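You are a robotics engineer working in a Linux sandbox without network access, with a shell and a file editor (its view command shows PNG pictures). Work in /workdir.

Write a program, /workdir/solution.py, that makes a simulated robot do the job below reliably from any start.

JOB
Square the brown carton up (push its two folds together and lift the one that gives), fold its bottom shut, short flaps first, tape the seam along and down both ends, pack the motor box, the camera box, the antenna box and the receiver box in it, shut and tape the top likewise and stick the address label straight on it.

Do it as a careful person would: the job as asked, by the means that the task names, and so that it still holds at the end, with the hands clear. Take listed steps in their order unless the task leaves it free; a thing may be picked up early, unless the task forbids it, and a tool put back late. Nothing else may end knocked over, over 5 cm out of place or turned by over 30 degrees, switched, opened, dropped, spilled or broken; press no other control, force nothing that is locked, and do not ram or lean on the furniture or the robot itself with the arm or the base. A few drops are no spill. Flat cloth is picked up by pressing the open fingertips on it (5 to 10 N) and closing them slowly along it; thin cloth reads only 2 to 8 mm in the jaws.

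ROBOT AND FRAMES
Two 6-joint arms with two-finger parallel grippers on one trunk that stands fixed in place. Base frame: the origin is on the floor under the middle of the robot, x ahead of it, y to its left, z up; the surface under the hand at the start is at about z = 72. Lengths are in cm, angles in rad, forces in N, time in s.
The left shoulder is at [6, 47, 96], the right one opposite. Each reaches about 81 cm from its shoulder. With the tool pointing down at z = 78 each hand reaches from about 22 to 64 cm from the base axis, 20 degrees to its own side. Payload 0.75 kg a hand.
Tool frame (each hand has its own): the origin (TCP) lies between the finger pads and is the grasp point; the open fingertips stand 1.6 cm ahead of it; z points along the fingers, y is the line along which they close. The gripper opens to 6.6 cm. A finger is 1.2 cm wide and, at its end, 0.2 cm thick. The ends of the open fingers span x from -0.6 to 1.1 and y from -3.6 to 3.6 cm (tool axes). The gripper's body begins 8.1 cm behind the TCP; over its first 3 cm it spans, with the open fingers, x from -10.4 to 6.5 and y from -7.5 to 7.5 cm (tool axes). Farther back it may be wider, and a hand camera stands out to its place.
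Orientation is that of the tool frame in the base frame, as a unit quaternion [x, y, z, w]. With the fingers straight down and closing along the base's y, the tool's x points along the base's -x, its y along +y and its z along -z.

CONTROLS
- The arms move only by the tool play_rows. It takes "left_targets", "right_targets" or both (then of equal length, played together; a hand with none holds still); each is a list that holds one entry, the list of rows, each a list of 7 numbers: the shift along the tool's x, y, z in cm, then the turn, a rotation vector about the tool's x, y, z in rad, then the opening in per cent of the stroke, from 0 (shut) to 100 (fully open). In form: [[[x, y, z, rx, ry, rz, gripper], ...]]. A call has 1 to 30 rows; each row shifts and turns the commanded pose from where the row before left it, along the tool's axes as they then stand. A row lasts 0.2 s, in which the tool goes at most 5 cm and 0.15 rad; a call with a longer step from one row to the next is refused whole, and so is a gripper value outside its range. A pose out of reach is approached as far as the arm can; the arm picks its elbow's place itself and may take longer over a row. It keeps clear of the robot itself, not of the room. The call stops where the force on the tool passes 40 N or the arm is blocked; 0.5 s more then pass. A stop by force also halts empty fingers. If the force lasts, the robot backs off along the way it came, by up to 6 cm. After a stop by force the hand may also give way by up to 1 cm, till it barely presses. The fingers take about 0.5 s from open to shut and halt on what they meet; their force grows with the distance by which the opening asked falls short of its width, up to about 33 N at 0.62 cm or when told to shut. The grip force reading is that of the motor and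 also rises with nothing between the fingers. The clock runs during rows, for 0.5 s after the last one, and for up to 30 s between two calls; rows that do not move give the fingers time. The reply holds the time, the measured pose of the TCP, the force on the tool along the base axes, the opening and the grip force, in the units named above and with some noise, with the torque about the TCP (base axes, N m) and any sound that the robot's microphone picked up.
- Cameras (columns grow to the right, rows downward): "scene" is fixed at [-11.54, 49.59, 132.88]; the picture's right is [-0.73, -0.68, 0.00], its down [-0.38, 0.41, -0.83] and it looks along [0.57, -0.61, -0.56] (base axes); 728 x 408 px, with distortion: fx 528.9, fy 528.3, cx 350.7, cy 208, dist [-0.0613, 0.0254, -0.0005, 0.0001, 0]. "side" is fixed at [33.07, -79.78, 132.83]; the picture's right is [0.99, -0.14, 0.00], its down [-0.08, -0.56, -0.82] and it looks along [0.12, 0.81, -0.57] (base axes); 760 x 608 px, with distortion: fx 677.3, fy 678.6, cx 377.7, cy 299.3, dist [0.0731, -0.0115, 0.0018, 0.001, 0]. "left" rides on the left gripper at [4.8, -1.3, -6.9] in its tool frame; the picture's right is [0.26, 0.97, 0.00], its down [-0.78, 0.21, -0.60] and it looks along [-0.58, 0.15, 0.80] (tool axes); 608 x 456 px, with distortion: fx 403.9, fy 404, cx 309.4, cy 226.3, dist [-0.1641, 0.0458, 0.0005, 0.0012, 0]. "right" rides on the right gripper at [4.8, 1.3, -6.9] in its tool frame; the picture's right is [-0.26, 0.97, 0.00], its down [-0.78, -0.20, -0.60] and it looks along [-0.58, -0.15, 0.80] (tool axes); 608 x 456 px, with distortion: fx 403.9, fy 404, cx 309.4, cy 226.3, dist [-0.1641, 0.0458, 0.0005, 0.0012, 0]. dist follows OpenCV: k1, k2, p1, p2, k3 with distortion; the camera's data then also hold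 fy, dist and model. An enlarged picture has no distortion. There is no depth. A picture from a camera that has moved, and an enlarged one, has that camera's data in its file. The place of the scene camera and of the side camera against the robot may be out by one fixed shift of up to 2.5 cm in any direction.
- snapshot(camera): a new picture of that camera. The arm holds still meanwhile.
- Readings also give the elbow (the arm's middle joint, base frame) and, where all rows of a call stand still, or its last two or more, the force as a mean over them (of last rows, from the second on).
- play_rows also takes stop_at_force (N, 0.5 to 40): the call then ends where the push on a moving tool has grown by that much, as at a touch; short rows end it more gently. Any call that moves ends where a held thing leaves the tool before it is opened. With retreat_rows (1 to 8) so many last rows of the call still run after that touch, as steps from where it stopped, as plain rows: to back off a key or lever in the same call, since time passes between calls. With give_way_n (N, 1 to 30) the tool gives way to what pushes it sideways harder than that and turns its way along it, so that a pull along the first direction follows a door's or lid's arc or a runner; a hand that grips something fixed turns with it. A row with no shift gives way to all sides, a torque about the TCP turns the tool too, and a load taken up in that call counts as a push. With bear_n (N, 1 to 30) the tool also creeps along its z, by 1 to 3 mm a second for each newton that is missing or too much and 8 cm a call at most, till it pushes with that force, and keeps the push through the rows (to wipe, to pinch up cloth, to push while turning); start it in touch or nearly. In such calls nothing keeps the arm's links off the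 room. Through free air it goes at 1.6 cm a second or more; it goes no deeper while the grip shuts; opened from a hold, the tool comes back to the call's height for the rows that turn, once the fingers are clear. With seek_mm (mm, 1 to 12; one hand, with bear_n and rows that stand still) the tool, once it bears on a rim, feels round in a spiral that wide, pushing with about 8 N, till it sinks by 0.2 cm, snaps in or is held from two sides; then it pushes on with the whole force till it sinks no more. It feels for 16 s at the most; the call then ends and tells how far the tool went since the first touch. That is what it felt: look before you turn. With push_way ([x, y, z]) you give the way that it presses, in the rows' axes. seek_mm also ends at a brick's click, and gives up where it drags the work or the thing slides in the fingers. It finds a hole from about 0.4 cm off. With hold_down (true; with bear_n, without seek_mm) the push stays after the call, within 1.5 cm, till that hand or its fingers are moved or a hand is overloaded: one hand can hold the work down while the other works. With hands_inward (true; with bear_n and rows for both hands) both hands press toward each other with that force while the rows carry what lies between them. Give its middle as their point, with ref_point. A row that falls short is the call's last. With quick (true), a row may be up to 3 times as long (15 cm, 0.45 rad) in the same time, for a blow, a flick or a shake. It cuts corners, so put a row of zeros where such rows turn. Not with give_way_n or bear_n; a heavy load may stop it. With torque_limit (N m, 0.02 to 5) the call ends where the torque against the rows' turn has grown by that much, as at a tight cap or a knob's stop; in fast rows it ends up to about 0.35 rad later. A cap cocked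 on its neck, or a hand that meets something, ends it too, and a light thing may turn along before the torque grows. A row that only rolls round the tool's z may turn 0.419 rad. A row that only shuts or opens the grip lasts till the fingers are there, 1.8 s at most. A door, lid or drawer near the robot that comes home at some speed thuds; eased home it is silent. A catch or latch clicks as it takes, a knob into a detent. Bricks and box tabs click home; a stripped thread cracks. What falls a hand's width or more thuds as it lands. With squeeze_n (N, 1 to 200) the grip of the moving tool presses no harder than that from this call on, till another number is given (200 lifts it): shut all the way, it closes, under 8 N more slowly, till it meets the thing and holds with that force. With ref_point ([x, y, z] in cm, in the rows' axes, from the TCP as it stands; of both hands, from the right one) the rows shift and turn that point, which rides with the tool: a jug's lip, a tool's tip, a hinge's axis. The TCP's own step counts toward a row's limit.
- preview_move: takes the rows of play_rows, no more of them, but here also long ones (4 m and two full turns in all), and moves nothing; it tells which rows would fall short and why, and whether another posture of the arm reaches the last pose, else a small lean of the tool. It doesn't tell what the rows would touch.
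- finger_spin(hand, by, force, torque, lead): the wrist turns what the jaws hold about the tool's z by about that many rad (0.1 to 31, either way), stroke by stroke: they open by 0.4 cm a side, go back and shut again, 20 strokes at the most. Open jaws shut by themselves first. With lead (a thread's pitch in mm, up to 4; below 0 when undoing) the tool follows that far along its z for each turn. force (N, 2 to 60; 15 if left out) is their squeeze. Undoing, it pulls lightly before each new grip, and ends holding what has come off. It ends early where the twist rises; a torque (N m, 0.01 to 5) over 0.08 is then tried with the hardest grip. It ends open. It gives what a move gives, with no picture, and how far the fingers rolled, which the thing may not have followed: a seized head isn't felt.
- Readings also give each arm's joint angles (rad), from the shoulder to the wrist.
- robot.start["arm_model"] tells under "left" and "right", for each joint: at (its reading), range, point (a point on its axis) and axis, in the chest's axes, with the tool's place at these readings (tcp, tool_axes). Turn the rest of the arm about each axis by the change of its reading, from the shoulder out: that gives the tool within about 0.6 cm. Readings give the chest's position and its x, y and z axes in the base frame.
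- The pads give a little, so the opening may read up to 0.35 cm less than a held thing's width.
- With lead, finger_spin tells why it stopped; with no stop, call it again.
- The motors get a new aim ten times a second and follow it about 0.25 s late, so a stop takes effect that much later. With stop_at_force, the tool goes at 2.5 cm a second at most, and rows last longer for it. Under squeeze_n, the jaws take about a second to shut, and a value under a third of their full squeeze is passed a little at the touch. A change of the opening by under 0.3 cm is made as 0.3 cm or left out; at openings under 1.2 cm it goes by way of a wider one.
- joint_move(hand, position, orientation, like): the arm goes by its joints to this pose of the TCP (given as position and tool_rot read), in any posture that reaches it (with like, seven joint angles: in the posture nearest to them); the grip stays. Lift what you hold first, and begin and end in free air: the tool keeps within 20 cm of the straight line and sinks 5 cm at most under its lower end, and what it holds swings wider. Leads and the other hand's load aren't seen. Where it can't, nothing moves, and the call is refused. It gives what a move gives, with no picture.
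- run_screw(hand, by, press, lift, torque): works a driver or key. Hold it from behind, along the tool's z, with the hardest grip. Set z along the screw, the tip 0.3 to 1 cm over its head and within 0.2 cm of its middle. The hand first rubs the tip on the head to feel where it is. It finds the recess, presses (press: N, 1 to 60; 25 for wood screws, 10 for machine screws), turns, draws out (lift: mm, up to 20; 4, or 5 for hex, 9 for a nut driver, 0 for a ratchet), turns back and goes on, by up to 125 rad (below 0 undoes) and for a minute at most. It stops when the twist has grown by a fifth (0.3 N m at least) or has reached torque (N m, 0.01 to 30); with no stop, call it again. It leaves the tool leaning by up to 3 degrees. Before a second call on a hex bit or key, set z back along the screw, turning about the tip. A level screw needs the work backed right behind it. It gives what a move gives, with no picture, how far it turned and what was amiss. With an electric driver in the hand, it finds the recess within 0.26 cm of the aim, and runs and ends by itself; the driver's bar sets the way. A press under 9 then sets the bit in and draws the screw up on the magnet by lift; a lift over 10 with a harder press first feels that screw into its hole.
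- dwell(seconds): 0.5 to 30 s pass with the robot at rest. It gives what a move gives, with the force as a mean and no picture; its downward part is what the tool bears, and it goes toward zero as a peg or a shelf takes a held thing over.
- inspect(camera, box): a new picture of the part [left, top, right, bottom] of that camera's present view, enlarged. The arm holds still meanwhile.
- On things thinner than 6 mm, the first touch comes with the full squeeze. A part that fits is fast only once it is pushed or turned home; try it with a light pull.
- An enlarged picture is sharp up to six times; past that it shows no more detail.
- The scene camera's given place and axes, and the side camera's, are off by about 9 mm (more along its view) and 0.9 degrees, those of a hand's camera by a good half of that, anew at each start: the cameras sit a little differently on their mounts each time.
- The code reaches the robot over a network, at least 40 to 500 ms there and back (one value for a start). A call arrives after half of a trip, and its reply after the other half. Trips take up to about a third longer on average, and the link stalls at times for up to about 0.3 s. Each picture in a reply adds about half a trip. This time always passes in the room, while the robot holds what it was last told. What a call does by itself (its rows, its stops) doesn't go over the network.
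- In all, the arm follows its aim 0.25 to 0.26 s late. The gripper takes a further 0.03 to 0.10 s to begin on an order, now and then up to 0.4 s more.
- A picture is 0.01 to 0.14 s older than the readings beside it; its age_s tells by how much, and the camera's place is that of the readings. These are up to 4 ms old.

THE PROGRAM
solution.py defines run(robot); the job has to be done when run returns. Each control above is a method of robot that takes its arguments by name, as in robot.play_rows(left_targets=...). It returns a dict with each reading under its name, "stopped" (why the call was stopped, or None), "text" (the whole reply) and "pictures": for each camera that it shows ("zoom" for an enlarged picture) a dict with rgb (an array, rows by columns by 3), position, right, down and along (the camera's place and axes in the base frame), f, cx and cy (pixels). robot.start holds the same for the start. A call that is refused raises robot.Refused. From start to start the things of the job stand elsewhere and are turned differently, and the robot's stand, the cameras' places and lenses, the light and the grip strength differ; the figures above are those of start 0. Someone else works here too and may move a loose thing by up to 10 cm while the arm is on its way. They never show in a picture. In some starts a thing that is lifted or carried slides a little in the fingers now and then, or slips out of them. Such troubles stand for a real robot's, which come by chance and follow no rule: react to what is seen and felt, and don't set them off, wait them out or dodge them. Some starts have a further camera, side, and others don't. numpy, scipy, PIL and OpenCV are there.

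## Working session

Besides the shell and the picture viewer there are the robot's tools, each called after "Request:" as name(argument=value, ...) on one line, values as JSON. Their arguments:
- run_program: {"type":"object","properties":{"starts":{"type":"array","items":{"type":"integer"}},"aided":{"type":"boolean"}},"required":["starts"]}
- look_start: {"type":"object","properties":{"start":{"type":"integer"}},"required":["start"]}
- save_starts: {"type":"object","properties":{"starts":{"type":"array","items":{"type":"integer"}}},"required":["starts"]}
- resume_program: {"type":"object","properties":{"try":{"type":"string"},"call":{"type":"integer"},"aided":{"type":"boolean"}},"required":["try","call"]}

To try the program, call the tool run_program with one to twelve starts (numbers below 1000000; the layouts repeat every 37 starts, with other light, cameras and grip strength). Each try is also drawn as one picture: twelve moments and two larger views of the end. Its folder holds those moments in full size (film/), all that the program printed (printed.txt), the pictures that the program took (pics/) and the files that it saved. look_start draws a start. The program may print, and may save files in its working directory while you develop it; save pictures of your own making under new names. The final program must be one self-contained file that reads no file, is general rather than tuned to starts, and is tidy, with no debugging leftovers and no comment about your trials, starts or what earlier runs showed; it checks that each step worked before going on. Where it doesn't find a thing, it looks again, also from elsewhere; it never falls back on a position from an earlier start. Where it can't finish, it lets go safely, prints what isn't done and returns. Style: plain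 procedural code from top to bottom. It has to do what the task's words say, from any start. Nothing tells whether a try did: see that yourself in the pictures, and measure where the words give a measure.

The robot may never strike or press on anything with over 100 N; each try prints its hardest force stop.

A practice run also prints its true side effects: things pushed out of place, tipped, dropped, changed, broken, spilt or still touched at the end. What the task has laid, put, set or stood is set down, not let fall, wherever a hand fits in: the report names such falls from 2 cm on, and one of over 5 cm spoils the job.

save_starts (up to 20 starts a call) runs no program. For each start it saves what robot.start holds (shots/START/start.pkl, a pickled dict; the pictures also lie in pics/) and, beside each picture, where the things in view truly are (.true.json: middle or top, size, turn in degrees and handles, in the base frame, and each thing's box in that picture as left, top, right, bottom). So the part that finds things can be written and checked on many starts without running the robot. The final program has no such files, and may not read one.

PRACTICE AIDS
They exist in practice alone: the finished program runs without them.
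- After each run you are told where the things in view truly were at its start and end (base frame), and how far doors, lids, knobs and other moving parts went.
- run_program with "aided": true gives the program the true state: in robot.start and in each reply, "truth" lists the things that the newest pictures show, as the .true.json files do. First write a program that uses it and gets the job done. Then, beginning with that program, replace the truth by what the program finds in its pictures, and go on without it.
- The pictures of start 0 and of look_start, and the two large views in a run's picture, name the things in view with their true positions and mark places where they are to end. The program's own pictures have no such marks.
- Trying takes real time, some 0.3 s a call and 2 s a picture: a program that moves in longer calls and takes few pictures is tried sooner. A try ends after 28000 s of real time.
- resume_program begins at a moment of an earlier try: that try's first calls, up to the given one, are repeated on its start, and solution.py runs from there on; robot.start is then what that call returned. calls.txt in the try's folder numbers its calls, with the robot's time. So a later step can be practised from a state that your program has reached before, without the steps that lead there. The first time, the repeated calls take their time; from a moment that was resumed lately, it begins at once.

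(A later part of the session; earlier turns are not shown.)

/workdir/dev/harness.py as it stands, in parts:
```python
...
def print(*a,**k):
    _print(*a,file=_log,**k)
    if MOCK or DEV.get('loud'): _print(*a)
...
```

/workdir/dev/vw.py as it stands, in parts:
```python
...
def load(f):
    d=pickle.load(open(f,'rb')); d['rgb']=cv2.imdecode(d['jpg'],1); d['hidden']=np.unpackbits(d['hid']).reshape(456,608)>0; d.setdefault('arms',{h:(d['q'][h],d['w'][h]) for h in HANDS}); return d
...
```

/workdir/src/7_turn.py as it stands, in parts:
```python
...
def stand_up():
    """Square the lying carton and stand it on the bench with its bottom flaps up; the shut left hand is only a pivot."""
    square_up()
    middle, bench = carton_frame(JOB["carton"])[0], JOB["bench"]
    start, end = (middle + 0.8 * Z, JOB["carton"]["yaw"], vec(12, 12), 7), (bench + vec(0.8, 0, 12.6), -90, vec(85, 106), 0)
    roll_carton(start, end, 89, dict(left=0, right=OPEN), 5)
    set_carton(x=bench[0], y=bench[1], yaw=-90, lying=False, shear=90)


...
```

```bash
cd /workdir; FILM="roll_carton:3" dev/r 117_start7/ck_stand_up1.pkl fold_flaps1; sed -n 120,136p runs/117_start7/calls.txt | cut -c1-200; sed -n 172,190p runs/117_start2/calls.txt | cut -c1-200
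```

```text
12:49:03
120 246.4 s play_rows
121 253.3 s play_rows
122 260.2 s play_rows
123 263.3 s play_rows
124 263.6 s snapshot
125 264.1 s snapshot
126 269.5 s play_rows
127 270.7 s play_rows
128 271.7 s play_rows
129 272.8 s play_rows
130 275.9 s play_rows
131 282.4 s play_rows
132 285.0 s play_rows
133 286.4 s play_rows
134 289.9 s play_rows
135 290.2 s snapshot
136 290.6 s snapshot
172 324.0 s play_rows
173 325.9 s play_rows
174 332.6 s play_rows
175 339.4 s play_rows
176 342.3 s play_rows
177 342.5 s snapshot
178 342.8 s snapshot
179 348.0 s play_rows
180 349.1 s play_rows
181 350.0 s play_rows
182 350.9 s play_rows
183 351.9 s play_rows
184 354.8 s play_rows
185 361.2 s play_rows
186 363.8 s play_rows
187 365.2 s play_rows
188 368.5 s play_rows
189 368.8 s snapshot
190 369.1 s snapshot
```

Request:
resume_program(try="117_start7", call=108, aided=true)

```text
start 7: the program ran to its end; ended at 305 s after 56 calls; force stops 0; side effects: ct motor is still touched; ct camera is still touched; ct antenna is still touched; ct receiver is still touched; picture: runs/118_start7/film.png
truly, at the start (base frame, cm): brown carton middle [40.9, -16.5, 72.2], turned -96.0 degrees; motor box middle [34.8, 14.1, 74.0], turned -10.0 degrees; brown carton inside top [36.4, -16.0, 79.8], turned -96.0 degrees; camera box middle [32.8, 5.3, 73.8], turned -105.0 degrees; antenna box middle [41.9, 11.6, 73.4], turned -84.0 degrees; receiver box middle [43.7, 1.3, 73.2], turned 127.0 degrees; address label middle [53.3, 11.5, 79.5], turned -90.0 degrees; brown carton back wall middle [39.2, -31.4, 73.1], turned to 178.0 degrees (shut 90.0, open 0.0); brown carton left wall middle [41.3, -13.0, 72.8], turned to 2.0 degrees (shut 90.0, open 0.0); brown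 carton back top flap middle [48.1, -32.3, 73.1], turned to 0.0 degrees (shut 90.0, open 0.0); brown carton back bottom flap middle [30.4, -30.4, 73.1], turned to 0.0 degrees (shut 90.0, open 0.0); brown carton front top flap middle [49.7, -17.4, 72.2], turned to 0.0 degrees (shut 90.0, open 0.0); brown carton front bottom flap middle [32.0, -15.5, 72.2], turned to 0.0 degrees (shut 90.0, open 0.0); brown carton right wall middle [38.8, -34.9, 72.4], turned to 2.0 degrees (shut 90.0, open 0.0); brown carton left top flap middle [49.7, -13.9, 72.8], turned to 0.0 degrees (shut 90.0, open 0.0); brown carton left bottom flap middle [32.8, -12.0, 72.8], turned to 0.0 degrees (shut 90.0, open 0.0)
truly, at the end (base frame, cm): brown carton middle [39.2, -9.7, 72.2], turned -85.0 degrees; motor box middle [13.1, 5.0, 85.3], turned -1.0 degrees; brown carton inside top [34.7, -10.0, 79.8], turned -85.0 degrees; camera box middle [13.3, -4.7, 85.1], turned 179.0 degrees; antenna box middle [3.5, 5.0, 84.7], turned -1.0 degrees; receiver box middle [3.4, -4.5, 84.5], turned -1.0 degrees; address label middle [53.3, 11.5, 79.5], turned -90.0 degrees; brown carton left wall middle [38.3, 1.1, 79.9], turned to 87.2 degrees (shut 90.0, open 0.0); brown carton right wall middle [40.1, -21.2, 79.9], turned to 87.2 degrees (shut 90.0, open 0.0); brown carton right bottom flap middle [31.6, -21.9, 79.8], turned to 0.0 degrees (shut 90.0, open 0.0); brown carton left bottom flap middle [29.9, 0.4, 79.9], turned to 0.2 degrees (shut 90.0, open 0.0); brown carton left top flap middle [46.8, 1.8, 79.9], turned to 0.0 degrees (shut 90.0, open 0.0); brown carton right top flap middle [48.6, -20.5, 79.8], turned to -0.0 degrees (shut 90.0, open 0.0); brown carton back wall middle [39.2, -10.4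, 87.5], turned to 92.8 degrees (shut 90.0, open 0.0); brown carton back bottom flap middle [30.4, -11.1, 87.5], turned to 0.0 degrees (shut 90.0, open 0.0); brown carton back top flap middle [48.1, -9.7, 87.5], turned to 0.0 degrees (shut 90.0, open 0.0)
truly, parts that move: brown carton back wall turns from 90 (shut) to 0 (open) degrees: 178 at the start, 45 to 178 on the way, 92.8 at the end; brown carton left wall turns from 90 (shut) to 0 (open) degrees: 2 at the start, 2 to 135 on the way, 87.2 at the end; brown carton back top flap turns from 90 (shut) to 0 (open) degrees: 0 at the start, 0 to 0 on the way, 0 at the end; brown carton back bottom flap turns from 90 (shut) to 0 (open) degrees: 0 at the start, 0 to 0 on the way, 0 at the end; brown carton front top flap turns from 90 (shut) to 0 (open) degrees: 0 at the start, 0 to 0 on the way, 0 at the end; brown carton front bottom flap turns from 90 (shut) to 0 (open) degrees: 0 at the start, 0 to 0.1 on the way, 0.1 at the end; brown carton right wall turns from 90 (shut) to 0 (open) degrees: 2 at the start, 2 to 135 on the way, 87.2 at the end; brown carton left top flap turns from 90 (shut) to 0 (open) degrees: 0 at the start, 0 to 0 on the way, 0 at the end
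END stand_up1 t 304.8 calls 164 real 210
```

```bash
cd /workdir; W=220 dev/lg 118 "carton" | head -50; ls runs/118_start7/pics | tail -30
```

```text
225.1 carton x 38.0 y -15.2 yaw -90.1 S23 err [ 0.8 -0. -0.1] yaw -1.1 q=0.96
261.0 carton x 38.0 y -14.9 yaw -91.1 S89 err [ 0.4 0.5 -0. ] yaw -0.1 q=0.94
film 126 [37.6, -15.4, 72.2] -91.0 0 S 90.0 l [38.1 -1.5 80.7] e[-0.2 -0.1 0. ] r [ 37.9 -28.2 80.9] e[0.1 0.3 0.2]
film 130 [37.6, -15.4, 72.2] -91.0 0 S 90.0 l [38.4 -2.7 80.7] e[0.1 0.1 0. ] r [ 37.7 -27.4 80.5] e[-0.1 -0.2 -0.1]
film 132 [37.6, -15.4, 72.2] -91.0 0 S 89.6 l [37.6 -3.9 80.7] e[-0.7 -0.6 0.1] r [ 37.3 -26.3 80.5] e[-0.5 0.4 -0.2]
film 134 [37.5, -15.3, 72.4] -91.0 1 S 89.3 l [37.5 -3.8 80.8] e[-0.8 -0.6 -0.3] r [ 37.2 -26.3 80.7] e[-0.5 0.5 -0.4]
film 136 [36.8, -15.2, 73.2] -91.0 5 S 89.3 l [37.5 -3.8 81.7] e[-0.8 -0.6 -0.4] r [ 37.3 -26.3 81.7] e[-0.5 0.5 -0.4]
span 22.50055263777744
film 138 [36.2, -15.2, 77.3] -92.0 9 S 89.2 l [37.5 -3.8 85.8] e[-0.7 -0.5 -0.4] r [ 37.4 -26.3 85.9] e[-0.4 0.5 -0.4]
film 140 [33.6, -14.8, 79.3] -91.0 23 S 88.7 l [37.2 -3.6 88.4] e[-1. -0.7 -0.6] r [ 37.3 -26.2 88.7] e[-0.4 0.3 -0.3]
film 142 [32.2, -13.7, 79.7] -92.0 32 S 88.6 l [37.3 -2.9 88.9] e[-0.9 -0.6 -0.1] r [ 37.4 -25.4 88.9] e[-0.4 0.4 -0.1]
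film 144 [30.9, -13.0, 80.1] -92.0 40 S 87.4 l [37.1 -2.1 89. ] e[-1. -0.6 -0. ] r [ 37.4 -24.7 89. ] e[-0.3 0.3 0. ]
film 146 [31.6, -12.7, 79.7] -90.0 37 S 88.1 l [37.2 -1.4 89. ] e[-0.8 -0.7 0. ] r [ 37.4 -23.9 88.9] e[-0.4 0.4 -0.1]
film 148 [32.3, -12.5, 79.5] -88.0 35 S 89.5 l [37.3 -0.6 89. ] e[-0.7 -0.7 -0. ] r [ 37.6 -23.1 88.9] e[-0.2 0.4 -0.1]
film 150 [32.8, -11.7, 78.9] -87.0 33 S 89.3 l [37. 0.1 88.9] e[-0.9 -0.6 -0.1] r [ 37.4 -22.3 88.9] e[-0.4 0.4 -0.1]
film 152 [33.3, -10.8, 78.2] -86.0 30 S 89.2 l [37. 0.9 88.9] e[-0.8 -0.6 -0.1] r [ 37.2 -21.7 88.8] e[-0.6 0.4 -0.2]
film 154 [36.5, -10.3, 75.1] -85.0 14 S 88.7 l [37.1 1.1 87.1] e[-0.7 -0.6 0.3] r [ 37.3 -21.5 87. ] e[-0.5 0.3 0.1]
film 156 [37.7, -10.1, 73.9] -85.0 9 S 88.6 l [37.2 1.2 86. ] e[-0.6 -0.6 0.2] r [ 37.4 -21.4 85.8] e[-0.4 0.3 0. ]
span 22.633986811541362
film 158 [39.1, -9.7, 72.2] -85.0 0 S 87.3 l [37.3 1.2 84.8] e[-0.5 -0.6 0.2] r [ 37.4 -21.4 84.7] e[-0.4 0.4 0.1]
film 160 [39.2, -9.7, 72.2] -85.0 0 S 87.2 l [38. 1.7 84.7] e[ 0.2 -0.1 0.1] r [ 37.8 -21.8 84.6] e[-0. -0. -0.]
film 162 [39.2, -9.7, 72.2] -85.0 0 S 87.2 l [37.8 3.1 84.4] e[ 0. 0. -0.2] r [ 37.8 -23.2 84.6] e[ 0. -0.1 0. ]
film 164 [39.2, -9.7, 72.2] -85.0 0 S 87.2 l [37.8 5.1 89.7] e[0. 0. 0.1] r [ 37.8 -25.2 89.1] e[-0. -0.2 -0.5]
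carton [39.2, -9.7, 72.2] -85.0 0 Bb=0 Fb~0.1 Lb=0.2 Rb=0
CHECKPOINT fold_flaps1 call 164 t=304.8 real=210
164_scene.json
164_scene.png
166_scene.json
166_scene.png
168_scene.json
168_scene.png
170_scene.json
170_scene.png
172_scene.json
172_scene.png
174_scene.json
174_scene.png
176_scene.json
176_scene.png
178_scene.json
178_scene.png
180_scene.json
180_scene.png
182_scene.json
182_scene.png
184_scene.json
184_scene.png
186_scene.json
186_scene.png
188_scene.json
188_scene.png
190_scene.json
190_scene.png
192_scene.json
192_scene.png
```

```bash
cd /workdir; sed -i 's/roll_carton(start, end, 89, dict(left=0, right=OPEN), 5)/roll_carton(start, end, 89, dict(left=0, right=OPEN), 9)/' src/7_turn.py; FILM="roll_carton:4" dev/r 117_start7/ck_stand_up1.pkl fold_flaps1; W=220 dev/lg 117_start3 "CHECKPOINT tape_half1" | head -60
```

```text
12:54:04
CHECKPOINT tape_half1 call 179 t=331.7 real=340
334.0 carton x 36.3 y -9.8 yaw -91.1 N50 R95 F50 L95 err [-0.1 -0.5 0.1] yaw -0.1 q=0.93
347.2 gun err [-0.9 -0.6] yaw -1.1 q=0.87 (old)
350.6 gun err [-0.6 -0.5] yaw -1.2 q=0.88 
hung [0.19 0.37 0.62 0.92]
377.6 heard: rip
down t=377.6 roller uvz [-1.4 0.2 0.7] swivel -1.4 (0.2) play 0.2 off model [-0.5 0.4 0.3] F [12. 8. 6.] w 2.18 grip 21.4 
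383.1 heard: rip, rip, rip
edge t=383.1 roller uvz [10. 0.6 0.7] swivel -1.9 (0.2) play 0.8 off model [-0.8 0.6 0.7] F [10. 4. 6.] w 2.18 grip 21.5 
391.0 heard: rip
w2 t=391.0 roller uvz [12.4 0.7 -4. ] swivel -1.2 (0.2) play -6.5 off model [-0.6 -2.6 0.2] F [ 8. -13. -4.] w 2.31 grip 21.4 
393.0 heard: rip
tab t=393.0 roller uvz [12.5 1.2 -6.1] swivel -1.3 (0.2) play -7.3 off model [-0.6 -2.9 0.1] F [ -0. -10. 2.] w 2.35 grip 22.1 
396.8 heard: rip, rip
up t=396.8 roller uvz [12.5 0.4 -0.8] swivel -0.9 (0.2) play -8.2 off model [-0.5 -3.3 0. ] F [ 3. -8. -12.] w 2.44 grip 22.5 
403.4 heard: snap
off t=406.5 roller uvz [24.2 0.3 -6.5] swivel -1.5 (0.2) play -6.9 off model [-0.7 -2.4 0.1] F [-6. 2. -7.] w 2.31 grip 22.1 
contrast [0.69 0.68]
contrast [0.65 0.65]
contrast [0.61 0.61]
contrast [0.35 0.36]
contrast [0.33 0.34]
carton [28.9, -9.2, 84.6] -91.0 90 Bb=90.2 Fb=90.5 Lb=95.4 Rb=92.8
CHECKPOINT tape_half2 call 230 t=426.9 real=442
431.3 carton x 36.3 y -9.7 yaw -271.8 N90 R95 F90 L95 err [-0.3 -0.2 0.1] yaw -0.8 q=0.91
tw eased plan 192.6 true-plan 0.4 hands-aim -0.3 span -0.2 mid err [ 0. 0.1 -0.2] mid [39.5 -9.9 87.5] true [ 43.1 -24.7 84.6]
465.0 carton x 39.4 y -9.8 yaw -166.4 N90 R95 F84 L95 err [-0.2 -0.1 0.1] yaw 0.6 q=0.92
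tw eased plan 90.0 true-plan -7.0 hands-aim 0.0 span 1.0 mid err [ 0.3 -0.1 -0.4] mid [37.3 -9.1 87.2] true [ 54.5 -10.9 84.7]
493.1 carton x 38.9 y -9.1 yaw -98.1 N90 R95 F84 L95 err [-0.3 -0.2 0.1] yaw -1.1 q=0.93
tw eased plan 90.0 true-plan -1.0 hands-aim -0.9 span -0.1 mid err [ 0. 0.1 -0.1] mid [37. -8.9 87.5] true [52.6 -8.9 84.6]
513.1 carton x 37.0 y -8.8 yaw -90.8 N90 R95 F84 L95 err [-0.3 -0.1 0.1] yaw 0.2 q=0.93
530.9 gun err [-0.9 -0.6] yaw -1.6 q=0.84 (old)
533.7 gun err [-0.6 -0.6] yaw -1.2 q=0.88 
hung [3.1 0.37 0.51 0.95]
560.5 heard: rip
down t=560.5 roller uvz [-2.4 -0.9 0.7] swivel 2.0 (3.1) play -0.0 off model [0. 0.3 0.4] F [10. 7. 11.] w 2.18 grip 21.9 
565.9 heard: rip, rip, rip
edge t=565.9 roller uvz [ 8.6 -0.7 0.6] swivel 2.8 (3.1) play 2.5 off model [0.2 1.3 0.8] F [10. 4. 7.] w 2.2 grip 21.9 
571.1 heard: rip, snap
571.1 STOP stopped in row 20 (right hand): the held thing left the tool; the commanded pose is now the measured one
TROUBLE 571.1 call 302 tape_half:1736 > run_tape:1705 > move:414 > play:2193 > play:376 stopped in row 20 (right hand): the held thing left the tool; the commanded pose is now the measured one
tape half: stopped in row 20 (right hand): the held thing left the tool; the commanded pose is now the measured one
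579.3 carton x 36.8 y -8.9 yaw -91.6 N84 R95 F90 L95 err [-0.4 -0.2 0.1] yaw -0.6 q=0.93
590.3 find_gun gun NOT FOUND q=0.75
593.8 find_gun gun NOT FOUND q=0.12
598.5 find_gun gun NOT FOUND q=0.72
602.6 find_gun gun NOT FOUND q=0.26
TROUBLE 602.6 call 321 tape_half:1735 > take_gun:1624 > locate_gun:1595 > locate:986 the tape gun is not to be seen
tape half: the tape gun is not to be seen
613.8 carton x 37.0 y -8.9 yaw -91.4 N84 R95 F90 L95 err [-0.4 -0.1 0.1] yaw -0.4 q=0.93
624.9 find_gun gun NOT FOUND q=0.15
629.2 find_gun gun NOT FOUND q=0.00
633.5 find_gun gun NOT FOUND q=0.69
638.4 find_gun gun NOT FOUND q=-0.10
TROUBLE 638.4 call 340 tape_half:1735 > take_gun:1624 > locate_gun:1595 > locate:986 the tape gun is not to be seen
tape half: the tape gun is not to be seen
650.2 carton x 36.8 y -9.4 yaw -90.0 N84 R95 F90 L95 err [-0.4 -0.2 0.1] yaw -0.0 q=0.92
660.5 find_gun gun NOT FOUND q=-0.14
665.3 find_gun gun NOT FOUND q=0.79
668.1 find_gun gun NOT FOUND q=0.70
```

Request:
resume_program(try="117_start7", call=108, aided=true)

```text
start 7: the program ran to its end; ended at 301 s after 48 calls; force stops 0; side effects: ct motor is still touched; ct camera is still touched; ct antenna is still touched; ct receiver is still touched; picture: runs/119_start7/film.png
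truly, at the start (base frame, cm): brown carton middle [40.9, -16.5, 72.2], turned -96.0 degrees; motor box middle [34.8, 14.1, 74.0], turned -10.0 degrees; brown carton inside top [36.4, -16.0, 79.8], turned -96.0 degrees; camera box middle [32.8, 5.3, 73.8], turned -105.0 degrees; antenna box middle [41.9, 11.6, 73.4], turned -84.0 degrees; receiver box middle [43.7, 1.3, 73.2], turned 127.0 degrees; address label middle [53.3, 11.5, 79.5], turned -90.0 degrees; brown carton back wall middle [39.2, -31.4, 73.1], turned to 178.0 degrees (shut 90.0, open 0.0); brown carton left wall middle [41.3, -13.0, 72.8], turned to 2.0 degrees (shut 90.0, open 0.0); brown carton back top flap middle [48.1, -32.3, 73.1], turned to 0.0 degrees (shut 90.0, open 0.0); brown carton back bottom flap middle [30.4, -30.4, 73.1], turned to 0.0 degrees (shut 90.0, open 0.0); brown carton front top flap middle [49.7, -17.4, 72.2], turned to 0.0 degrees (shut 90.0, open 0.0); brown carton front bottom flap middle [32.0, -15.5, 72.2], turned to 0.0 degrees (shut 90.0, open 0.0); brown carton right wall middle [38.8, -34.9, 72.4], turned to 2.0 degrees (shut 90.0, open 0.0); brown carton left top flap middle [49.7, -13.9, 72.8], turned to 0.0 degrees (shut 90.0, open 0.0); brown carton left bottom flap middle [32.8, -12.0, 72.8], turned to 0.0 degrees (shut 90.0, open 0.0)
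truly, at the end (base frame, cm): brown carton middle [28.7, -10.2, 84.6], turned -87.0 degrees; motor box middle [13.1, 5.0, 85.3], turned -1.0 degrees; brown carton inside top [36.4, -9.8, 89.1], turned -87.0 degrees; camera box middle [13.3, -4.7, 85.1], turned 179.0 degrees; antenna box middle [3.5, 5.0, 84.7], turned -1.0 degrees; receiver box middle [3.4, -4.5, 84.5], turned -1.0 degrees; address label middle [53.3, 11.5, 79.5], turned -90.0 degrees; brown carton right bottom flap middle [36.9, -21.6, 93.1], turned to 0.0 degrees (shut 90.0, open 0.0); brown carton left bottom flap middle [35.9, 0.7, 93.1], turned to 0.2 degrees (shut 90.0, open 0.0); brown carton right wall middle [36.9, -21.6, 84.6], turned to 85.3 degrees (shut 90.0, open 0.0); brown carton left wall middle [35.9, 0.8, 84.6], turned to 85.3 degrees (shut 90.0, open 0.0); brown carton right top flap middle [36.9, -21.6, 76.2], turned to -0.0 degrees (shut 90.0, open 0.0); brown carton left top flap middle [35.9, 0.8, 76.2], turned to 0.0 degrees (shut 90.0, open 0.0); brown carton back bottom flap middle [44.1, -10.7, 93.5], turned to 0.0 degrees (shut 90.0, open 0.0); brown carton back wall middle [44.1, -10.7, 84.6], turned to 94.7 degrees (shut 90.0, open 0.0); brown carton front bottom flap middle [28.7, -10.2, 93.5], turned to 0.1 degrees (shut 90.0, open 0.0)
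truly, parts that move: brown carton back wall turns from 90 (shut) to 0 (open) degrees: 178 at the start, 45 to 178 on the way, 94.7 at the end; brown carton left wall turns from 90 (shut) to 0 (open) degrees: 2 at the start, 2 to 135 on the way, 85.3 at the end; brown carton back top flap turns from 90 (shut) to 0 (open) degrees: 0 at the start, 0 to 0.2 on the way, 0.2 at the end; brown carton back bottom flap turns from 90 (shut) to 0 (open) degrees: 0 at the start, 0 to 0 on the way, 0 at the end; brown carton front top flap turns from 90 (shut) to 0 (open) degrees: 0 at the start, 0 to 0 on the way, 0 at the end; brown carton front bottom flap turns from 90 (shut) to 0 (open) degrees: 0 at the start, 0 to 0.1 on the way, 0.1 at the end; brown carton right wall turns from 90 (shut) to 0 (open) degrees: 2 at the start, 2 to 135 on the way, 85.3 at the end; brown carton left top flap turns from 90 (shut) to 0 (open) degrees: 0 at the start, 0 to 0 on the way, 0 at the end
END stand_up1 t 300.8 calls 156 real 71
```

```bash
cd /workdir; W=220 dev/lg 119 "carton" | head -50; grep -n "TROUBLE\|hung" runs/117_start1/log.txt | cut -c1-220; grep -h "^   at t" runs/117_start3/log.txt | head -2; ls runs/117_start3/pics | awk -F_ '$1>330 && $1<400' | grep png | tr '\n' ' '
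```

```text
225.4 carton x 37.9 y -15.2 yaw -89.7 S25 err [ 0.7 0.1 -0.1] yaw -0.7 q=0.95
261.3 carton x 37.9 y -14.7 yaw -90.2 S89 err [ 0.4 0.5 -0. ] yaw 0.8 q=0.94
film 126 [37.5, -15.2, 72.2] -91.0 0 S 89.9 l [37.9 -1.3 80.7] e[-0.1 -0.1 0.1] r [ 37.9 -28. 80.8] e[0. 0.3 0.2]
film 130 [37.5, -15.2, 72.2] -91.0 0 S 89.9 l [37.4 -3.6 80.7] e[-0.5 -0.5 0. ] r [ 37.5 -26.2 80.5] e[-0.3 0.3 -0.1]
film 132 [37.5, -15.2, 72.2] -91.0 0 S 89.2 l [37.3 -3.7 80.6] e[-0.7 -0.7 0. ] r [ 37.6 -26.2 80.5] e[-0.3 0.4 -0.1]
film 134 [37.2, -15.1, 73.3] -90.0 1 S 89.0 l [37. -3.7 81.6] e[-0.9 -0.6 -0.5] r [ 37.4 -26.1 81.8] e[-0.5 0.4 -0.4]
span 22.48388728856436
film 136 [37.2, -14.9, 78.8] -90.0 1 S 87.2 l [37.1 -3.7 87.3] e[-0.9 -0.6 -0.3] r [ 37.4 -26.1 87.3] e[-0.5 0.5 -0.4]
film 138 [35.1, -14.0, 80.5] -90.0 14 S 85.2 l [37. -3. 88.5] e[-1. -0.7 -0.5] r [ 37.3 -25.4 88.8] e[-0.6 0.5 -0.2]
film 140 [32.6, -12.9, 81.6] -90.0 33 S 85.2 l [37. -2.1 88.9] e[-0.9 -0.7 -0.1] r [ 37.3 -24.5 88.9] e[-0.6 0.4 -0.1]
film 142 [31.1, -12.1, 83.2] -89.0 48 S 85.2 l [37. -1.1 89. ] e[-0.9 -0.7 0. ] r [ 37.5 -23.4 89.1] e[-0.3 0.5 0.1]
film 144 [29.6, -11.4, 84.9] -87.0 64 S 85.2 l [36.8 -0.2 88.7] e[-1. -0.8 -0.3] r [ 37.4 -22.6 89. ] e[-0.5 0.4 0. ]
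film 146 [28.7, -10.6, 87.1] -87.0 81 S 85.2 l [36.7 0.7 88.5] e[-1.1 -0.8 -0.5] r [ 37.4 -21.7 88.8] e[-0.4 0.3 -0.2]
film 148 [28.9, -10.3, 84.7] -86.0 84 S 85.2 l [36.9 1. 85.8] e[-0.9 -0.7 0. ] r [ 37.6 -21.5 85.8] e[-0.2 0.3 0. ]
span 22.505329010005454
film 150 [28.7, -10.2, 84.6] -87.0 90 S 85.2 l [36.9 1. 84.9] e[-0.9 -0.7 0.3] r [ 37.6 -21.4 84.9] e[-0.2 0.4 0.3]
film 152 [28.7, -10.2, 84.6] -87.0 90 S 85.3 l [37.9 1.8 84.8] e[ 0.1 -0. 0.2] r [ 37.7 -21.7 84.7] e[-0.1 0.1 0.1]
film 154 [28.7, -10.2, 84.6] -87.0 90 S 85.3 l [37.8 3. 84.5] e[ 0. -0.1 -0.1] r [ 37.6 -23.2 84.5] e[-0.2 -0.1 -0.1]
film 156 [28.7, -10.2, 84.6] -87.0 90 S 85.3 l [37.8 5. 89.5] e[ 0. -0.1 -0.1] r [ 37.7 -25.1 89.2] e[-0.1 -0.1 -0.4]
carton [28.7, -10.2, 84.6] -87.0 90 Bb=0 Fb=0.1 Lb=0.2 Rb=0
CHECKPOINT fold_flaps1 call 156 t=300.8 real=71
21:TROUBLE 137.0 call 69 park_box:1150 > take_box:1095 the camera box is no longer where it was
57:   hung [15.8   9.94 -8.23  0.88]
58:TROUBLE 418.2 call 220 tape_half:1736 > run_tape:1697 > measure_gun:1664 the tape gun does not hang as it should
65:   hung [-6.55  1.65  1.52  0.74]
91:   hung [-5.96 -0.08  1.02  0.96]
162:   hung [ 4.3   3.74 -1.56  0.67]
163:TROUBLE 1035.9 call 539 tape_half:1736 > run_tape:1697 > measure_gun:1664 the tape gun does not hang as it should
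170:   hung [15.98  3.72 -2.06  0.62]
171:TROUBLE 1096.3 call 571 tape_half:1736 > run_tape:1697 > measure_gun:1664 the tape gun does not hang as it should
178:   hung [-5.95  0.09  0.91  0.97]
208:   hung [-6.49  0.13  0.99  0.96]
241:TROUBLE 1484.6 call 763 stick_label:1927 > press_label:1883 > reach:492 > travel:2208 > travel:481 > play:2193 > play:361 > g:2033 > call:67 > _answer:53 the controller broke the call off; the robot may have moved
249:TROUBLE 1506.3 call 774 stick_label:1927 > press_label:1883 > reach:492 > travel:2208 > travel:481 > play:2193 > play:361 > g:2033 > call:67 > _answer:53 the controller broke the call off; the robot may have moved
257:TROUBLE 1528.2 call 785 stick_label:1927 > press_label:1883 > reach:492 > travel:2208 > travel:481 > play:2193 > play:361 > g:2033 > call:67 > _answer:53 the controller broke the call off; the robot may have moved
266:TROUBLE 1559.8 call 800 stick_label:1920 > take_label:1838 > locate:986 the label is not to be seen
   at t=571.1 l p=[37.7 -0.2 90.3] p-aim=[0. 0. 0.] lag=[0 0 0 0 0 0] F=[ 2. -2.  2.] w=4.97
   at t=571.1 r p=[ 36.4 -38.8 105.1] p-aim=[0. 0. 0.] lag=[0 0 0 0 0 0] F=[ 2. -1.  1.] w=0.0
335_scene.png 338_scene.png 340_scene.png 345_left.png 346_right.png 352_right.png 354_right.png 356_right.png 359_right.png 360_scene.png 365_left.png 366_right.png 372_right.png 374_right.png 376_right.png 379_right.png 380_scene.png 385_left.png 386_right.png 391_right.png 393_right.png 395_right.png 397_right.png 398_scene.png 
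```

```bash
cd /workdir; cat > dev/sh.py <<'P'
import pickle,glob,sys,os
for run in sys.argv[1:]:
    d=glob.glob('/workdir/runs/%s*'%run)[0]; out=[]
    for f in sorted(glob.glob(d+'/ck_*.pkl'),key=os.path.getmtime):
        c=pickle.load(open(f,'rb')); T=c['T']; w=[t for n,t in T.items() if n.endswith(('right wall','left wall'))]
        if w: out.append((c['n'],'%s %.1f'%(os.path.basename(f)[3:-4],max(w,key=lambda t:t['at'])['now'])))
    print(run,', '.join(o for _,o in sorted(out)[5:]))
P
python3 dev/sh.py 117_start9 117_start1 117_start3 110_start6 110_start8 110_start4; sed -n 235,275p runs/117_start1/log.txt | cut -c1-200; sed -n 755,800p runs/117_start1/calls.txt | tr '\n' ';'
```

```text
117_start9 open_up1 2.0, stand_up1 23.8, fold_flaps1 87.1, tape_half1 88.6, tape_half2 88.8, turn_over1 89.2, pack_box1 89.2, pack_box2 89.2, pack_box3 89.2, pack_box4 89.2, fold_flaps2 89.2, tape_half3 89.5, tape_half4 89.3, stick_label1 89.2, travel1 89.3, end 89.3
117_start1 open_up1 2.0, stand_up1 25.2, fold_flaps1 87.6, tape_half1 88.1, tape_half2 88.2, turn_over1 90.8, pack_box1 90.8, pack_box2 90.8, pack_box3 90.8, pack_box4 90.8, fold_flaps2 90.8, tape_half3 90.5, tape_half4 90.4, stick_label1 90.3, end 90.3
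117_start3 open_up1 2.0, stand_up1 23.7, fold_flaps1 90.1, tape_half1 87.8, tape_half2 88.0, end 89.4
110_start6 open_up1 2.0, square_up1 25.1, stand_up1 88.8, fold_flaps1 89.7, tape_half1 88.4, tape_half2 88.4, end 89.7
110_start8 open_up1 2.0, square_up1 24.6, stand_up1 88.3, fold_flaps1 88.9, tape_half1 87.8, tape_half2 87.7, turn_over1 88.6, pack_box1 88.6, pack_box2 88.6, pack_box3 88.6, pack_box4 88.6, fold_flaps2 88.6, tape_half3 89.2, tape_half4 89.2, stick_label1 89.0
110_start4 open_up1 2.0, square_up1 24.9, stand_up1 24.9, fold_flaps1 87.7, tape_half1 88.5, tape_half2 88.3, turn_over1 88.5, pack_box1 88.5, pack_box2 88.5, pack_box3 88.5, pack_box4 88.5, fold_flaps2 88.5, tape_half3 89.0, tape_half4 88.8, end 88.8
   label down [-0.3 -3.7  6.4] askew -2 tilt 13 [82.4, 84.7] left tip [-3.4 -3.5  6.8] M [ 39.8 -10.   77.2] 
   laid [-0.06 -0.09  0.  ] -0.5445097984052722 0.86856466067971
   label pressed [-0.2 -3.6  6.2] askew -2 tilt 12 [82.4, 84.4] left tip [-3.2 -3.5  6.6] M [39.8 -9.9 77.2] 
   label free [-0.4 -3.6  5.3] askew -2 tilt 1 [82.4, 82.5] left tip [-12.2  -3.7  13.6] M [39.8 -9.9 77.2] 
     1484.6 carton  x 39.8 y -10.4 yaw -91.2 err [ 0.1 -0.6  0. ] yaw -0.2 q=0.84 cpu 1.0
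   laid [-0.12  0.71  0.  ] -1.6489484716522185 0.8521847645084728
TROUBLE 1484.6 call 763 stick_label:1927 > press_label:1883 > reach:492 > travel:2208 > travel:481 > play:2193 > play:361 > g:2033 > call:67 > _answer:53 the controller broke the call off; the robot m
   at t=1484.6 l p=[ 35.6  10.7 104.6] p-aim=[-0.51 -0.14 -0.01] lag=[ -9   6  -2  12  -2 -10] F=[10. -7. -1.] w=6.6
   at t=1484.6 r p=[ 36.7 -30.1 105.1] p-aim=[  0.7  -17.49  17.56] lag=[ 656  160  179 -471 -920 2639] F=[ 3.  0. -5.] w=6.6
stick label: the controller broke the call off; the robot may have moved
     1502.8 carton  x 39.8 y -10.5 yaw -91.4 err [ 0.1 -0.7  0. ] yaw -0.4 q=0.83 cpu 1.6
   laid [-0.11  0.71  0.  ] -1.207831655207201 0.8446550057810562
     1506.3 carton  x 39.8 y -10.3 yaw -91.4 err [ 0.1 -0.5  0. ] yaw -0.4 q=0.83 cpu 1.1
   laid [-0.08  0.54  0.  ] -1.2062900548035174 0.840326514514431
TROUBLE 1506.3 call 774 stick_label:1927 > press_label:1883 > reach:492 > travel:2208 > travel:481 > play:2193 > play:361 > g:2033 > call:67 > _answer:53 the controller broke the call off; the robot m
   at t=1506.3 l p=[ 36.1  10.1 104.2] p-aim=[-0.16 -0.08 -0.4 ] lag=[-4 -4 -7 -3  3 -6] F=[-5.  4. -1.] w=6.6
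   at t=1506.3 r p=[ 36.9 -30.9 105.5] p-aim=[  0.88 -18.23  17.99] lag=[ 679  160  190 -475 -939 2658] F=[ 1.  1. -5.] w=6.6
stick label: the controller broke the call off; the robot may have moved
     1524.6 carton  x 39.9 y -10.5 yaw -91.1 err [ 0.1 -0.6  0. ] yaw -0.1 q=0.83 cpu 1.7
   laid [-0.14  0.71  0.  ] -1.381658337864252 0.8561673958766098
     1528.2 carton  x 39.8 y -10.4 yaw -90.8 err [ 0.  -0.5  0. ] yaw 0.2 q=0.82 cpu 1.4
   laid [-0.07  0.68  0.  ] -2.004153947181763 0.8592315191838114
TROUBLE 1528.2 call 785 stick_label:1927 > press_label:1883 > reach:492 > travel:2208 > travel:481 > play:2193 > play:361 > g:2033 > call:67 > _answer:53 the controller broke the call off; the robot m
   at t=1528.2 l p=[ 36.2  10.3 104.3] p-aim=[-0.13  0.01 -0.25] lag=[-1 -1 -7 -4  1 -4] F=[-8.  6. -0.] w=6.6
   at t=1528.2 r p=[ 37.1 -31.  106.1] p-aim=[  1.11 -18.32  18.5 ] lag=[ 684  160  207 -480 -949 2653] F=[ 0.  1. -4.] w=6.6
stick label: the controller broke the call off; the robot may have moved
     1545.8 carton  x 39.9 y -10.0 yaw -91.6 err [ 0.2 -0.2  0. ] yaw -0.6 q=0.87 cpu 0.8
     1549.9 find_label label NOT FOUND q=0.51
     1553.2 find_label label NOT FOUND q=0.62
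     1558.2 find_label label NOT FOUND q=0.36
     1559.8 find_label label NOT FOUND q=0.36
TROUBLE 1559.8 call 800 stick_label:1920 > take_label:1838 > locate:986 the label is not to be seen
   at t=1559.8 l p=[ 42.   13.9 109.1] p-aim=[-0.    0.24 -0.17] lag=[ 2  3 -9  2  1 -8] F=[ 2. -2. -5.] w=6.6
   at t=1559.8 r p=[ 36.5 -39.5 106.6] p-aim=[-0.05 -0.28  0.39] lag=[ 9 10  3 -1 -3  8] F=[6. 1. 3.] w=6.54
stick label: the label is not to be seen
   carton [47.4, -10.0, 77.2] -91.0 90 Bt~90.5 Ft~90.4 Lt=95.4 Rt=92.6
Stopped, because the label is not to be seen. Not done: sticking the label on.
CHECKPOINT end call 804 t=1565.9 real=9828
755 1473.1 s play_rows;756 1475.6 s play_rows;757 1476.8 s play_rows;758 1479.1 s play_rows;759 1479.3 s snapshot;760 1484.6 s play_rows;761 1484.8 s snapshot;762 1485.1 s snapshot;763 1491.8 s snapshot;764 1493.6 s play_rows;765 1495.7 s play_rows;766 1497.7 s play_rows;767 1502.8 s play_rows;768 1503.0 s snapshot;769 1503.3 s snapshot;770 1506.3 s play_rows;771 1506.5 s snapshot;772 1506.7 s snapshot;773 1513.5 s snapshot;774 1515.3 s play_rows;775 1517.4 s play_rows;776 1519.5 s play_rows;777 1524.6 s play_rows;778 1524.8 s snapshot;779 1525.0 s snapshot;780 1528.2 s play_rows;781 1528.3 s snapshot;782 1528.6 s snapshot;783 1534.3 s snapshot;784 1536.1 s play_rows;785 1538.2 s play_rows;786 1540.3 s play_rows;787 1543.8 s play_rows;788 1545.8 s play_rows;789 1546.0 s snapshot;790 1546.2 s snapshot;791 1549.9 s play_rows;792 1550.0 s snapshot;793 1553.2 s play_rows;794 1553.4 s snapshot;795 1558.2 s play_rows;796 1558.4 s snapshot;797 1559.8 s play_rows;798 1560.2 s snapshot;799 1561.6 s play_rows;800 1563.8 s play_rows;
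```

```bash
cd /workdir; cat src/9b_label.py; cat dev/sc.py dev/gv.py
```

```text
# ---------------------------------------------------------------- the label

def label_pose(middle, yaw, pitch, skew, roll, back=0.0):
    """The left hand's pinch on the near end of a label, which slopes away from it by `pitch`."""
    tool = turn(Z, yaw) @ turn(Y, pitch) @ turn(Z, skew) @ frame(X, roll * Z)
    return middle - 3.3 * heading(yaw) - back * unit(tool[:, 2] * (1, 1, 0)), tool


def label_place(side):
    """Where the leaflet shows the label: in the middle of one of the top's long flaps."""
    middle, axes = carton_frame(JOB["carton"])
    return middle + axes @ vec(0, 3.6 * side, TOP)


def best_pinch():
    """The roomiest way to take the label and lay it on: (merit, pitch at the feeder, side of the seam, pitch there, skew, roll)."""
    options = []
    for skew, roll in itertools.product((0, -20, 20, -40, 40, -60, 60), (1, -1)):
        def taking(pitch):
            poses = [label_pose(JOB["label"][0] + rise * Z, JOB["label"][1], pitch, skew, roll, back) for back, rise in ((0, 0), (3, 0), (4, 6))]
            return min(clearance("left", poses, 2.6, ("label", "feeder")), clearance("left", poses[1:], 2.6, ("label",)), 2) - 0.03 * pitch

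        def laying(way):
            poses = [label_pose(label_place(way[0]) + rise * Z, JOB["carton"]["yaw"], way[1], skew, roll, back) for back, rise in ((0, 2), (4, 2), (0, 8))]
            return min(clearance("left", poses, 0, ()), 1.2) - 0.02 * way[1]

        pitch, way = max((13, 22, 32), key=taking), max(itertools.product((-1, 1), (25, 35, 45)), key=laying)
        options.append((taking(pitch) + laying(way) - 0.015 * abs(skew), pitch, *way, skew, roll))
    print('   pinch', max(options))
    return max(options)


def push_carton_aside():
    """Push the shut carton a little to the right, away from the feeder."""
    middle, u = carton_frame(JOB["carton"])[0], heading(JOB["carton"]["yaw"])
    tip, tool = clamp_pose("left", middle + 3 * Z, u, 0, 10, 2.5)
    reach({"left": at(tip + 5 * Z, tool, OPEN)})
    move({"left": at(tip)}, {"left": at(tip + 7 * u, push=3 * u)}, {"left": at(tip + 4 * u, push=NONE)}, speed=1.2)
    shift("left", 5 * Z - u)
    set_carton(x=middle[0] + 4.5 * u[0], y=middle[1] + 4.5 * u[1])


def take_label():
    """Pinch the end of the label that stands out of the feeder and peel it off."""
    def hold(back, rise=0.0):
        return label_pose(JOB["label"][0] + rise * Z, JOB["label"][1], pitch, *pinch[2:], back)

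    for pushes_left in (2, 1, 0):
        locate_carton()
        place = JOB["label"][0]
        locate("label", lambda views, radius: find_label(views, place, radius, 0.8), ["left"], place, 30)
        merit, pitch, *pinch = best_pinch()
        if merit > 1.6 or not pushes_left:
            break
        push_carton_aside()
    reach({"left": at(*hold(4, 6), 2.6)})
    go("left", *hold(3))
    settle("left")
    go("left", *hold(0), speed=0.7)
    settle("left")
    grip("left", 0, 4)
    shift("left", 6 * Z - 4 * heading(JOB["label"][1]), speed=0.7)
    WORLD.pop("label", None)
    ARM["left"]["load"] = skin((-1.5, -3, -4), (7.5, 3, 0), 2) @ turn(Z, JOB["label"][1]).T @ aim("left")[1]
    JOB["pinch"] = pinch
    shift("left", 4 * Z); lab('taken')


def find_laid_label(slope, views, radius):
    """Find the label on the carton, and by what angle it is askew; its left end is raised by a slope."""
    def sheet(x, y, yaw):
        return corners(block((x, y, TABLE + HEIGHT + CARD + 4.5 * sin(slope)), turn(Z, yaw) @ turn(Y, slope), (9, 6, 0.05)))

    patch = sheet(*label_place(JOB["pinch"][0])[:2], JOB["carton"]["yaw"])
    if not busy("left") and not find_carton((), [{**view, "hidden": view["hidden"] | cover(view, [patch], 10)} for view in views], radius):
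        return False
    place, yaw, top = label_place(JOB["pinch"][0]), JOB["carton"]["yaw"], corners(WORLD["carton"][0])[1::2]
    found, _ = fit(views, lambda *x: [("white", [sheet(*x)]), ("brown", [top])], (*place[:2], yaw), (1, 1, 6))
    total, count = agreement(views, [("white", [sheet(*found)])])
    JOB["laid"] = vec(*found[:2], place[2]), found[2] - yaw
    print('   laid', JOB['laid'][0] - place, JOB['laid'][1], total / (count + 100))
    return total > 0.2 * (count + 100) and norm(JOB["laid"][0] - place) < 3.5


def sees_laid_label(slope):
    try:
        locate("label", partial(find_laid_label, slope), [hand for hand in HANDS if not busy(hand)], label_place(JOB["pinch"][0]), 40, -Y)
    except Trouble:
        return False
    return True


def press_label(points, opening):
    """Press the label down with the right hand's fingertips at one point after another, and stay on the last."""
    u = heading(JOB["carton"]["yaw"])
    reach({"right": at(points[0] + 5 * Z, frame(-u * sin(14) - Z * cos(14), np.cross(Z, u)), opening)})
    go("right", points[0] + 1.5 * Z)
    settle("right")
    for before, point in zip(points[:1] + points, points):
        hovers = [{"right": at(place + 1.5 * Z, push=NONE)} for place in (before, point)]
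        move(*hovers, *[{"right": at(point, push=-12 * Z)}] * 3, speed=0.8)


def lay_label():
    """Lay the label on the top and straighten it; the right hand holds it down while the left one comes off its glue."""
    def hold(rise, back=0.0):
        return label_pose(place + rise * Z, yaw, *pinch, back)

    _, u = locate_carton()
    side, *pinch = JOB["pinch"]
    place, yaw = label_place(side), bearing(u)
    reach({"left": at(*hold(8))})
    ARM["left"]["load"] = np.zeros((1, 3))
    for tries_left in (2, 1, 0):
        go("left", *hold(5.4))
        settle("left")
        go("left", *hold(1.4), speed=0.7); lab('down')
        laid, askew = JOB["laid"] if sees_laid_label(12) else (label_place(side), 0)
        if (abs(askew) < 4 and norm(laid - label_place(side)) < 1.4) or not tries_left:
            break
        shift("left", 4 * Z, speed=1)
        place, yaw = place + label_place(side) - laid, yaw - askew
    press_label([laid + 3.2 * u, laid + 0.6 * u], 0); lab('pressed')
    release("left", 0.8)
    go("left", *hold(1.6, 4), speed=0.5)
    shift("left", 7 * Z - 5 * u)
    lift_off("right", 5 * Z); lab('free')


def stick_label():
    """Bring the label onto the carton, press all of it down, and see that it lies straight."""
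    if not busy("left") and not ("pinch" in JOB and sees_laid_label(0)):
        take_label()
    if busy("left"):
        lay_label()
    if not sees_laid_label(0):
        raise Trouble("the label is not on the carton")
    laid, way = JOB["laid"][0], heading(JOB["carton"]["yaw"] + JOB["laid"][1])
    for opening, end in ((0, 3), (3.6, -3.4)):
        press_label([laid + along * way for along in (end, 0, -end)], opening)
        lift_off("right", 5 * Z)
    lab('end')
    if not sees_laid_label(0) or abs(JOB["laid"][1]) > 10:
        raise Trouble("the label does not lie straight on the carton")
#!/usr/bin/env python3
"sc.py RUN [first [count]] : the run's spy pictures, cropped"
import sys,glob,cv2,numpy as np,os
fs=sorted(glob.glob(glob.glob('/workdir/runs/'+sys.argv[1]+'*')[0]+'/pics/*_s*.png'),key=lambda f:int(os.path.basename(f).split('_')[0])); a=[int(x) for x in sys.argv[2:]]+[0,6][len(sys.argv)-2:]
ims=[]
for f in fs[a[0]:][:a[1]]:
    im=cv2.imread(f); im=im[20:380,170:590] if 'scene' in f else cv2.resize(im[60:600,60:690],(420,360)); im=(255*(im/255.)**0.75).astype('u1'); cv2.putText(im,os.path.basename(f)[:-4],(4,14),0,0.5,(0,255,255),1); ims.append(im)
n=min(len(ims),3 if len(ims)!=4 else 2); ims+=[ims[0]*0]*(-len(ims)%n)
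cv2.imwrite('/workdir/v/a.jpg',np.vstack([np.hstack(ims[i:i+n]) for i in range(0,len(ims),n)]),[cv2.IMWRITE_JPEG_QUALITY,88])
#!/usr/bin/env python3
"gv.py RUN.. : views of the hanging gun"
from vw import *
ims=[]
for r in sys.argv[1:]:
  for run in glob.glob('/workdir/runs/'+r+'*'):
    k=0
    for f in sorted(glob.glob(run+'/view_*.pkl')):
        d=pickle.load(open(f,'rb'))
        if d['ARM']['right'].get('holds')==('gun',) and d['hand']=='right' and k<int(os.environ.get('N',3)):
            k+=1; v=load(f); ARM.update(v['ARM']); im=v['rgb'].copy(); tip,tool=forward('right',v['q']['right']+ARM['right']['offset'])
            t=v['truth']['red tape gun']
            o,ax=hung_gun(-11,0)
            for c,sh in gun_layers(tip+tool@o,tool@ax):
                for p in sh: outline(im,v,p)
            cv2.putText(im,'%s %d w%.2f'%(run[-9:],v['n'],v['w']['right']),(4,22),0,0.8,(255,255,0),2); ims.append(im)
            print(run[-9:],v['n'],'centre',((np.array(t['centre'])-tip)@tool).round(1),'handle',((np.array(t['handles'][0])-tip)@tool).round(1),'red tape gun' in v['fresh'])
sheet(ims,4,400)
```

```bash
cd /workdir; cat dev/ld.py dev/vw.py | head -50; cat runs/117_start1/printed.txt | tail -20 | cut -c1-300; ls -la --time-style=full-iso runs/117_start1/view_07[5-9]* | awk '{print $7,$9}'; tail -12 runs/117_start1/calls.txt
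```

```text
"load the sources as one namespace: from ld import *"
import glob,pickle,json,sys,time
for _f in sorted(glob.glob('/workdir/src/[0-9]*.py')): exec(compile(open(_f).read(),_f,'exec'),globals())
np.set_printoptions(precision=2,suppress=True,linewidth=200)
def things(s):
    T={}
    for f in sorted(glob.glob(f'/workdir/shots/{s}/pics/*.true.json')):
        for t in json.load(open(f))['things']: T[t['name']]=t
    return T
class Still:
    def __init__(s,r): s.start=r
    def snapshot(s,camera): return s.start
def plates(c):
    out=[]
    for f in carton_faces(c):
        a,b=f[1]-f[0],f[3]-f[0]; ax=np.column_stack([unit(a),unit(b),unit(np.cross(a,b))]); out.append(block(f.mean(0),ax,(norm(a),norm(b),0.36)))
    return out
PN=['Nw','Nf','Nu','Rw','Rf','Ru','Fw','Ff','Fu','Lw','Lf','Lu']; BN=['f-','f+','rail','lens','D405','wrist','arm','load']
def touch(hand,tip,tool,opening,c,skip=1.5):
    ARM.setdefault(hand,dict(load=None)); q=inverse(hand,tip,tool)
    if q is None: return 'None'
    best=[]
    for n,part in zip(BN,body(hand,q,opening)):
        if n[0]=='f': part=part[(tip-part)@tool[:,2]>skip]
        best+=[(distance(part,p).min(),n,m) for p,m in zip(plates(c),PN)]
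    f=min(b for b in best if b[1][0]=='f'); r=min(b for b in best if b[1][0]!='f')
    return 'e%.2f q6 %.1f %s/%s %.1f %s/%s %.1f'%(ease(hand,q),q[5],f[1],f[2],f[0],r[1],r[2],r[0])
def report(tag,stage,c,skip=1.5):
    qs={h:inverse(h,*stage[h][:2]) for h in stage}
    t=[touch(h,*stage[h][:2],stage[h][2] or 0,c,skip) for h in stage]
    print(tag,' | '.join(t),'| apart %.1f'%apart(qs,{h:stage[h][2] or 0 for h in HANDS}) if len(qs)==2 and all(q is not None for q in qs.values()) else '')
def CART(x=39.5,y=-10,yaw=-90,**k): return {**dict(x=x,y=y,yaw=yaw,lying=False,shear=90,**UNFOLDED),**k}
from ld import *
import os
def load(f):
    d=pickle.load(open(f,'rb')); d['rgb']=cv2.imdecode(d['jpg'],1); d['hidden']=np.unpackbits(d['hid']).reshape(456,608)>0; d.setdefault('arms',{h:(d['q'][h],d['w'][h]) for h in HANDS}); return d
def start_of(run): return int(run.rstrip('/').split('start')[-1])
def surveyed(run,redo=False):
    run='/workdir/runs/'+run; V=[load(f) for f in sorted(glob.glob(run+'/view_*.pkl'))][:16]
    c=pickle.load(open(run+'/ck_survey.pkl','rb')); ARM.update(c['ARM']); LINK['reply']=c['reply']; WORLD.clear()
    if redo or not os.path.exists(run+'/cal.pkl'):
        P=calibrate(V); pickle.dump((P,{h:(ARM[h]['offset'],ARM[h]['mount'],ARM[h]['white']) for h in HANDS}),open(run+'/cal.pkl','wb'))
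    P,cal=pickle.load(open(run+'/cal.pkl','rb'))
    for h in HANDS: ARM[h]['offset'],ARM[h]['mount'],ARM[h]['white']=cal[h]
    for v in V: place(v,*cal[v['hand']][:2]); hide_arms(v,14)
    T=dict(c['T']); T.update({k:v for k,v in things(start_of(run)%37).items() if k not in T})
    return V,P,T
def tblock(t): return block(t['centre'],turn(Z,t['yaw']),t['size'])
def outline(im,v,pts,col=(0,255,0)):
    if ((pts-v['eye'])@v['axes'][:,2]).min()<1: return
END stick_label1 t 1565.9 calls 804 real 9828 
 park_box4@69 take_box: the camera box is no longer where it was 
 tape_half1@220 run_tape>measure_gun: the tape gun does not hang as it should 
 tape_half3@539 run_tape>measure_gun: the tape gun does not hang as it should 
 tape_half3@571 run_tape>measure_gun: the tape gun does not hang as it should 
 stick_label1@763 press_label>reach>travel: the controller broke the call off; the robot may have moved 
 stick_label1@774 press_label>reach>travel: the controller broke the call off; the robot may have moved
10:35:23.395836778 runs/117_start1/view_0761.pkl
10:36:02.454656064 runs/117_start1/view_0762.pkl
11:02:05.511764828 runs/117_start1/view_0769.pkl
11:02:47.755762931 runs/117_start1/view_0770.pkl
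11:07:36.366219171 runs/117_start1/view_0772.pkl
11:08:17.130112640 runs/117_start1/view_0773.pkl
11:35:17.647836046 runs/117_start1/view_0780.pkl
11:36:05.305909137 runs/117_start1/view_0781.pkl
11:41:43.966463137 runs/117_start1/view_0783.pkl
11:42:29.483655970 runs/117_start1/view_0784.pkl
12:11:55.403010123 runs/117_start1/view_0792.pkl
12:12:43.942080543 runs/117_start1/view_0793.pkl
12:19:08.297508947 runs/117_start1/view_0795.pkl
12:24:50.944858857 runs/117_start1/view_0797.pkl
12:33:03.807519702 runs/117_start1/view_0799.pkl
790 1546.2 s snapshot
791 1549.9 s play_rows
792 1550.0 s snapshot
793 1553.2 s play_rows
794 1553.4 s snapshot
795 1558.2 s play_rows
796 1558.4 s snapshot
797 1559.8 s play_rows
798 1560.2 s snapshot
799 1561.6 s play_rows
800 1563.8 s play_rows
801 1565.9 s play_rows
```

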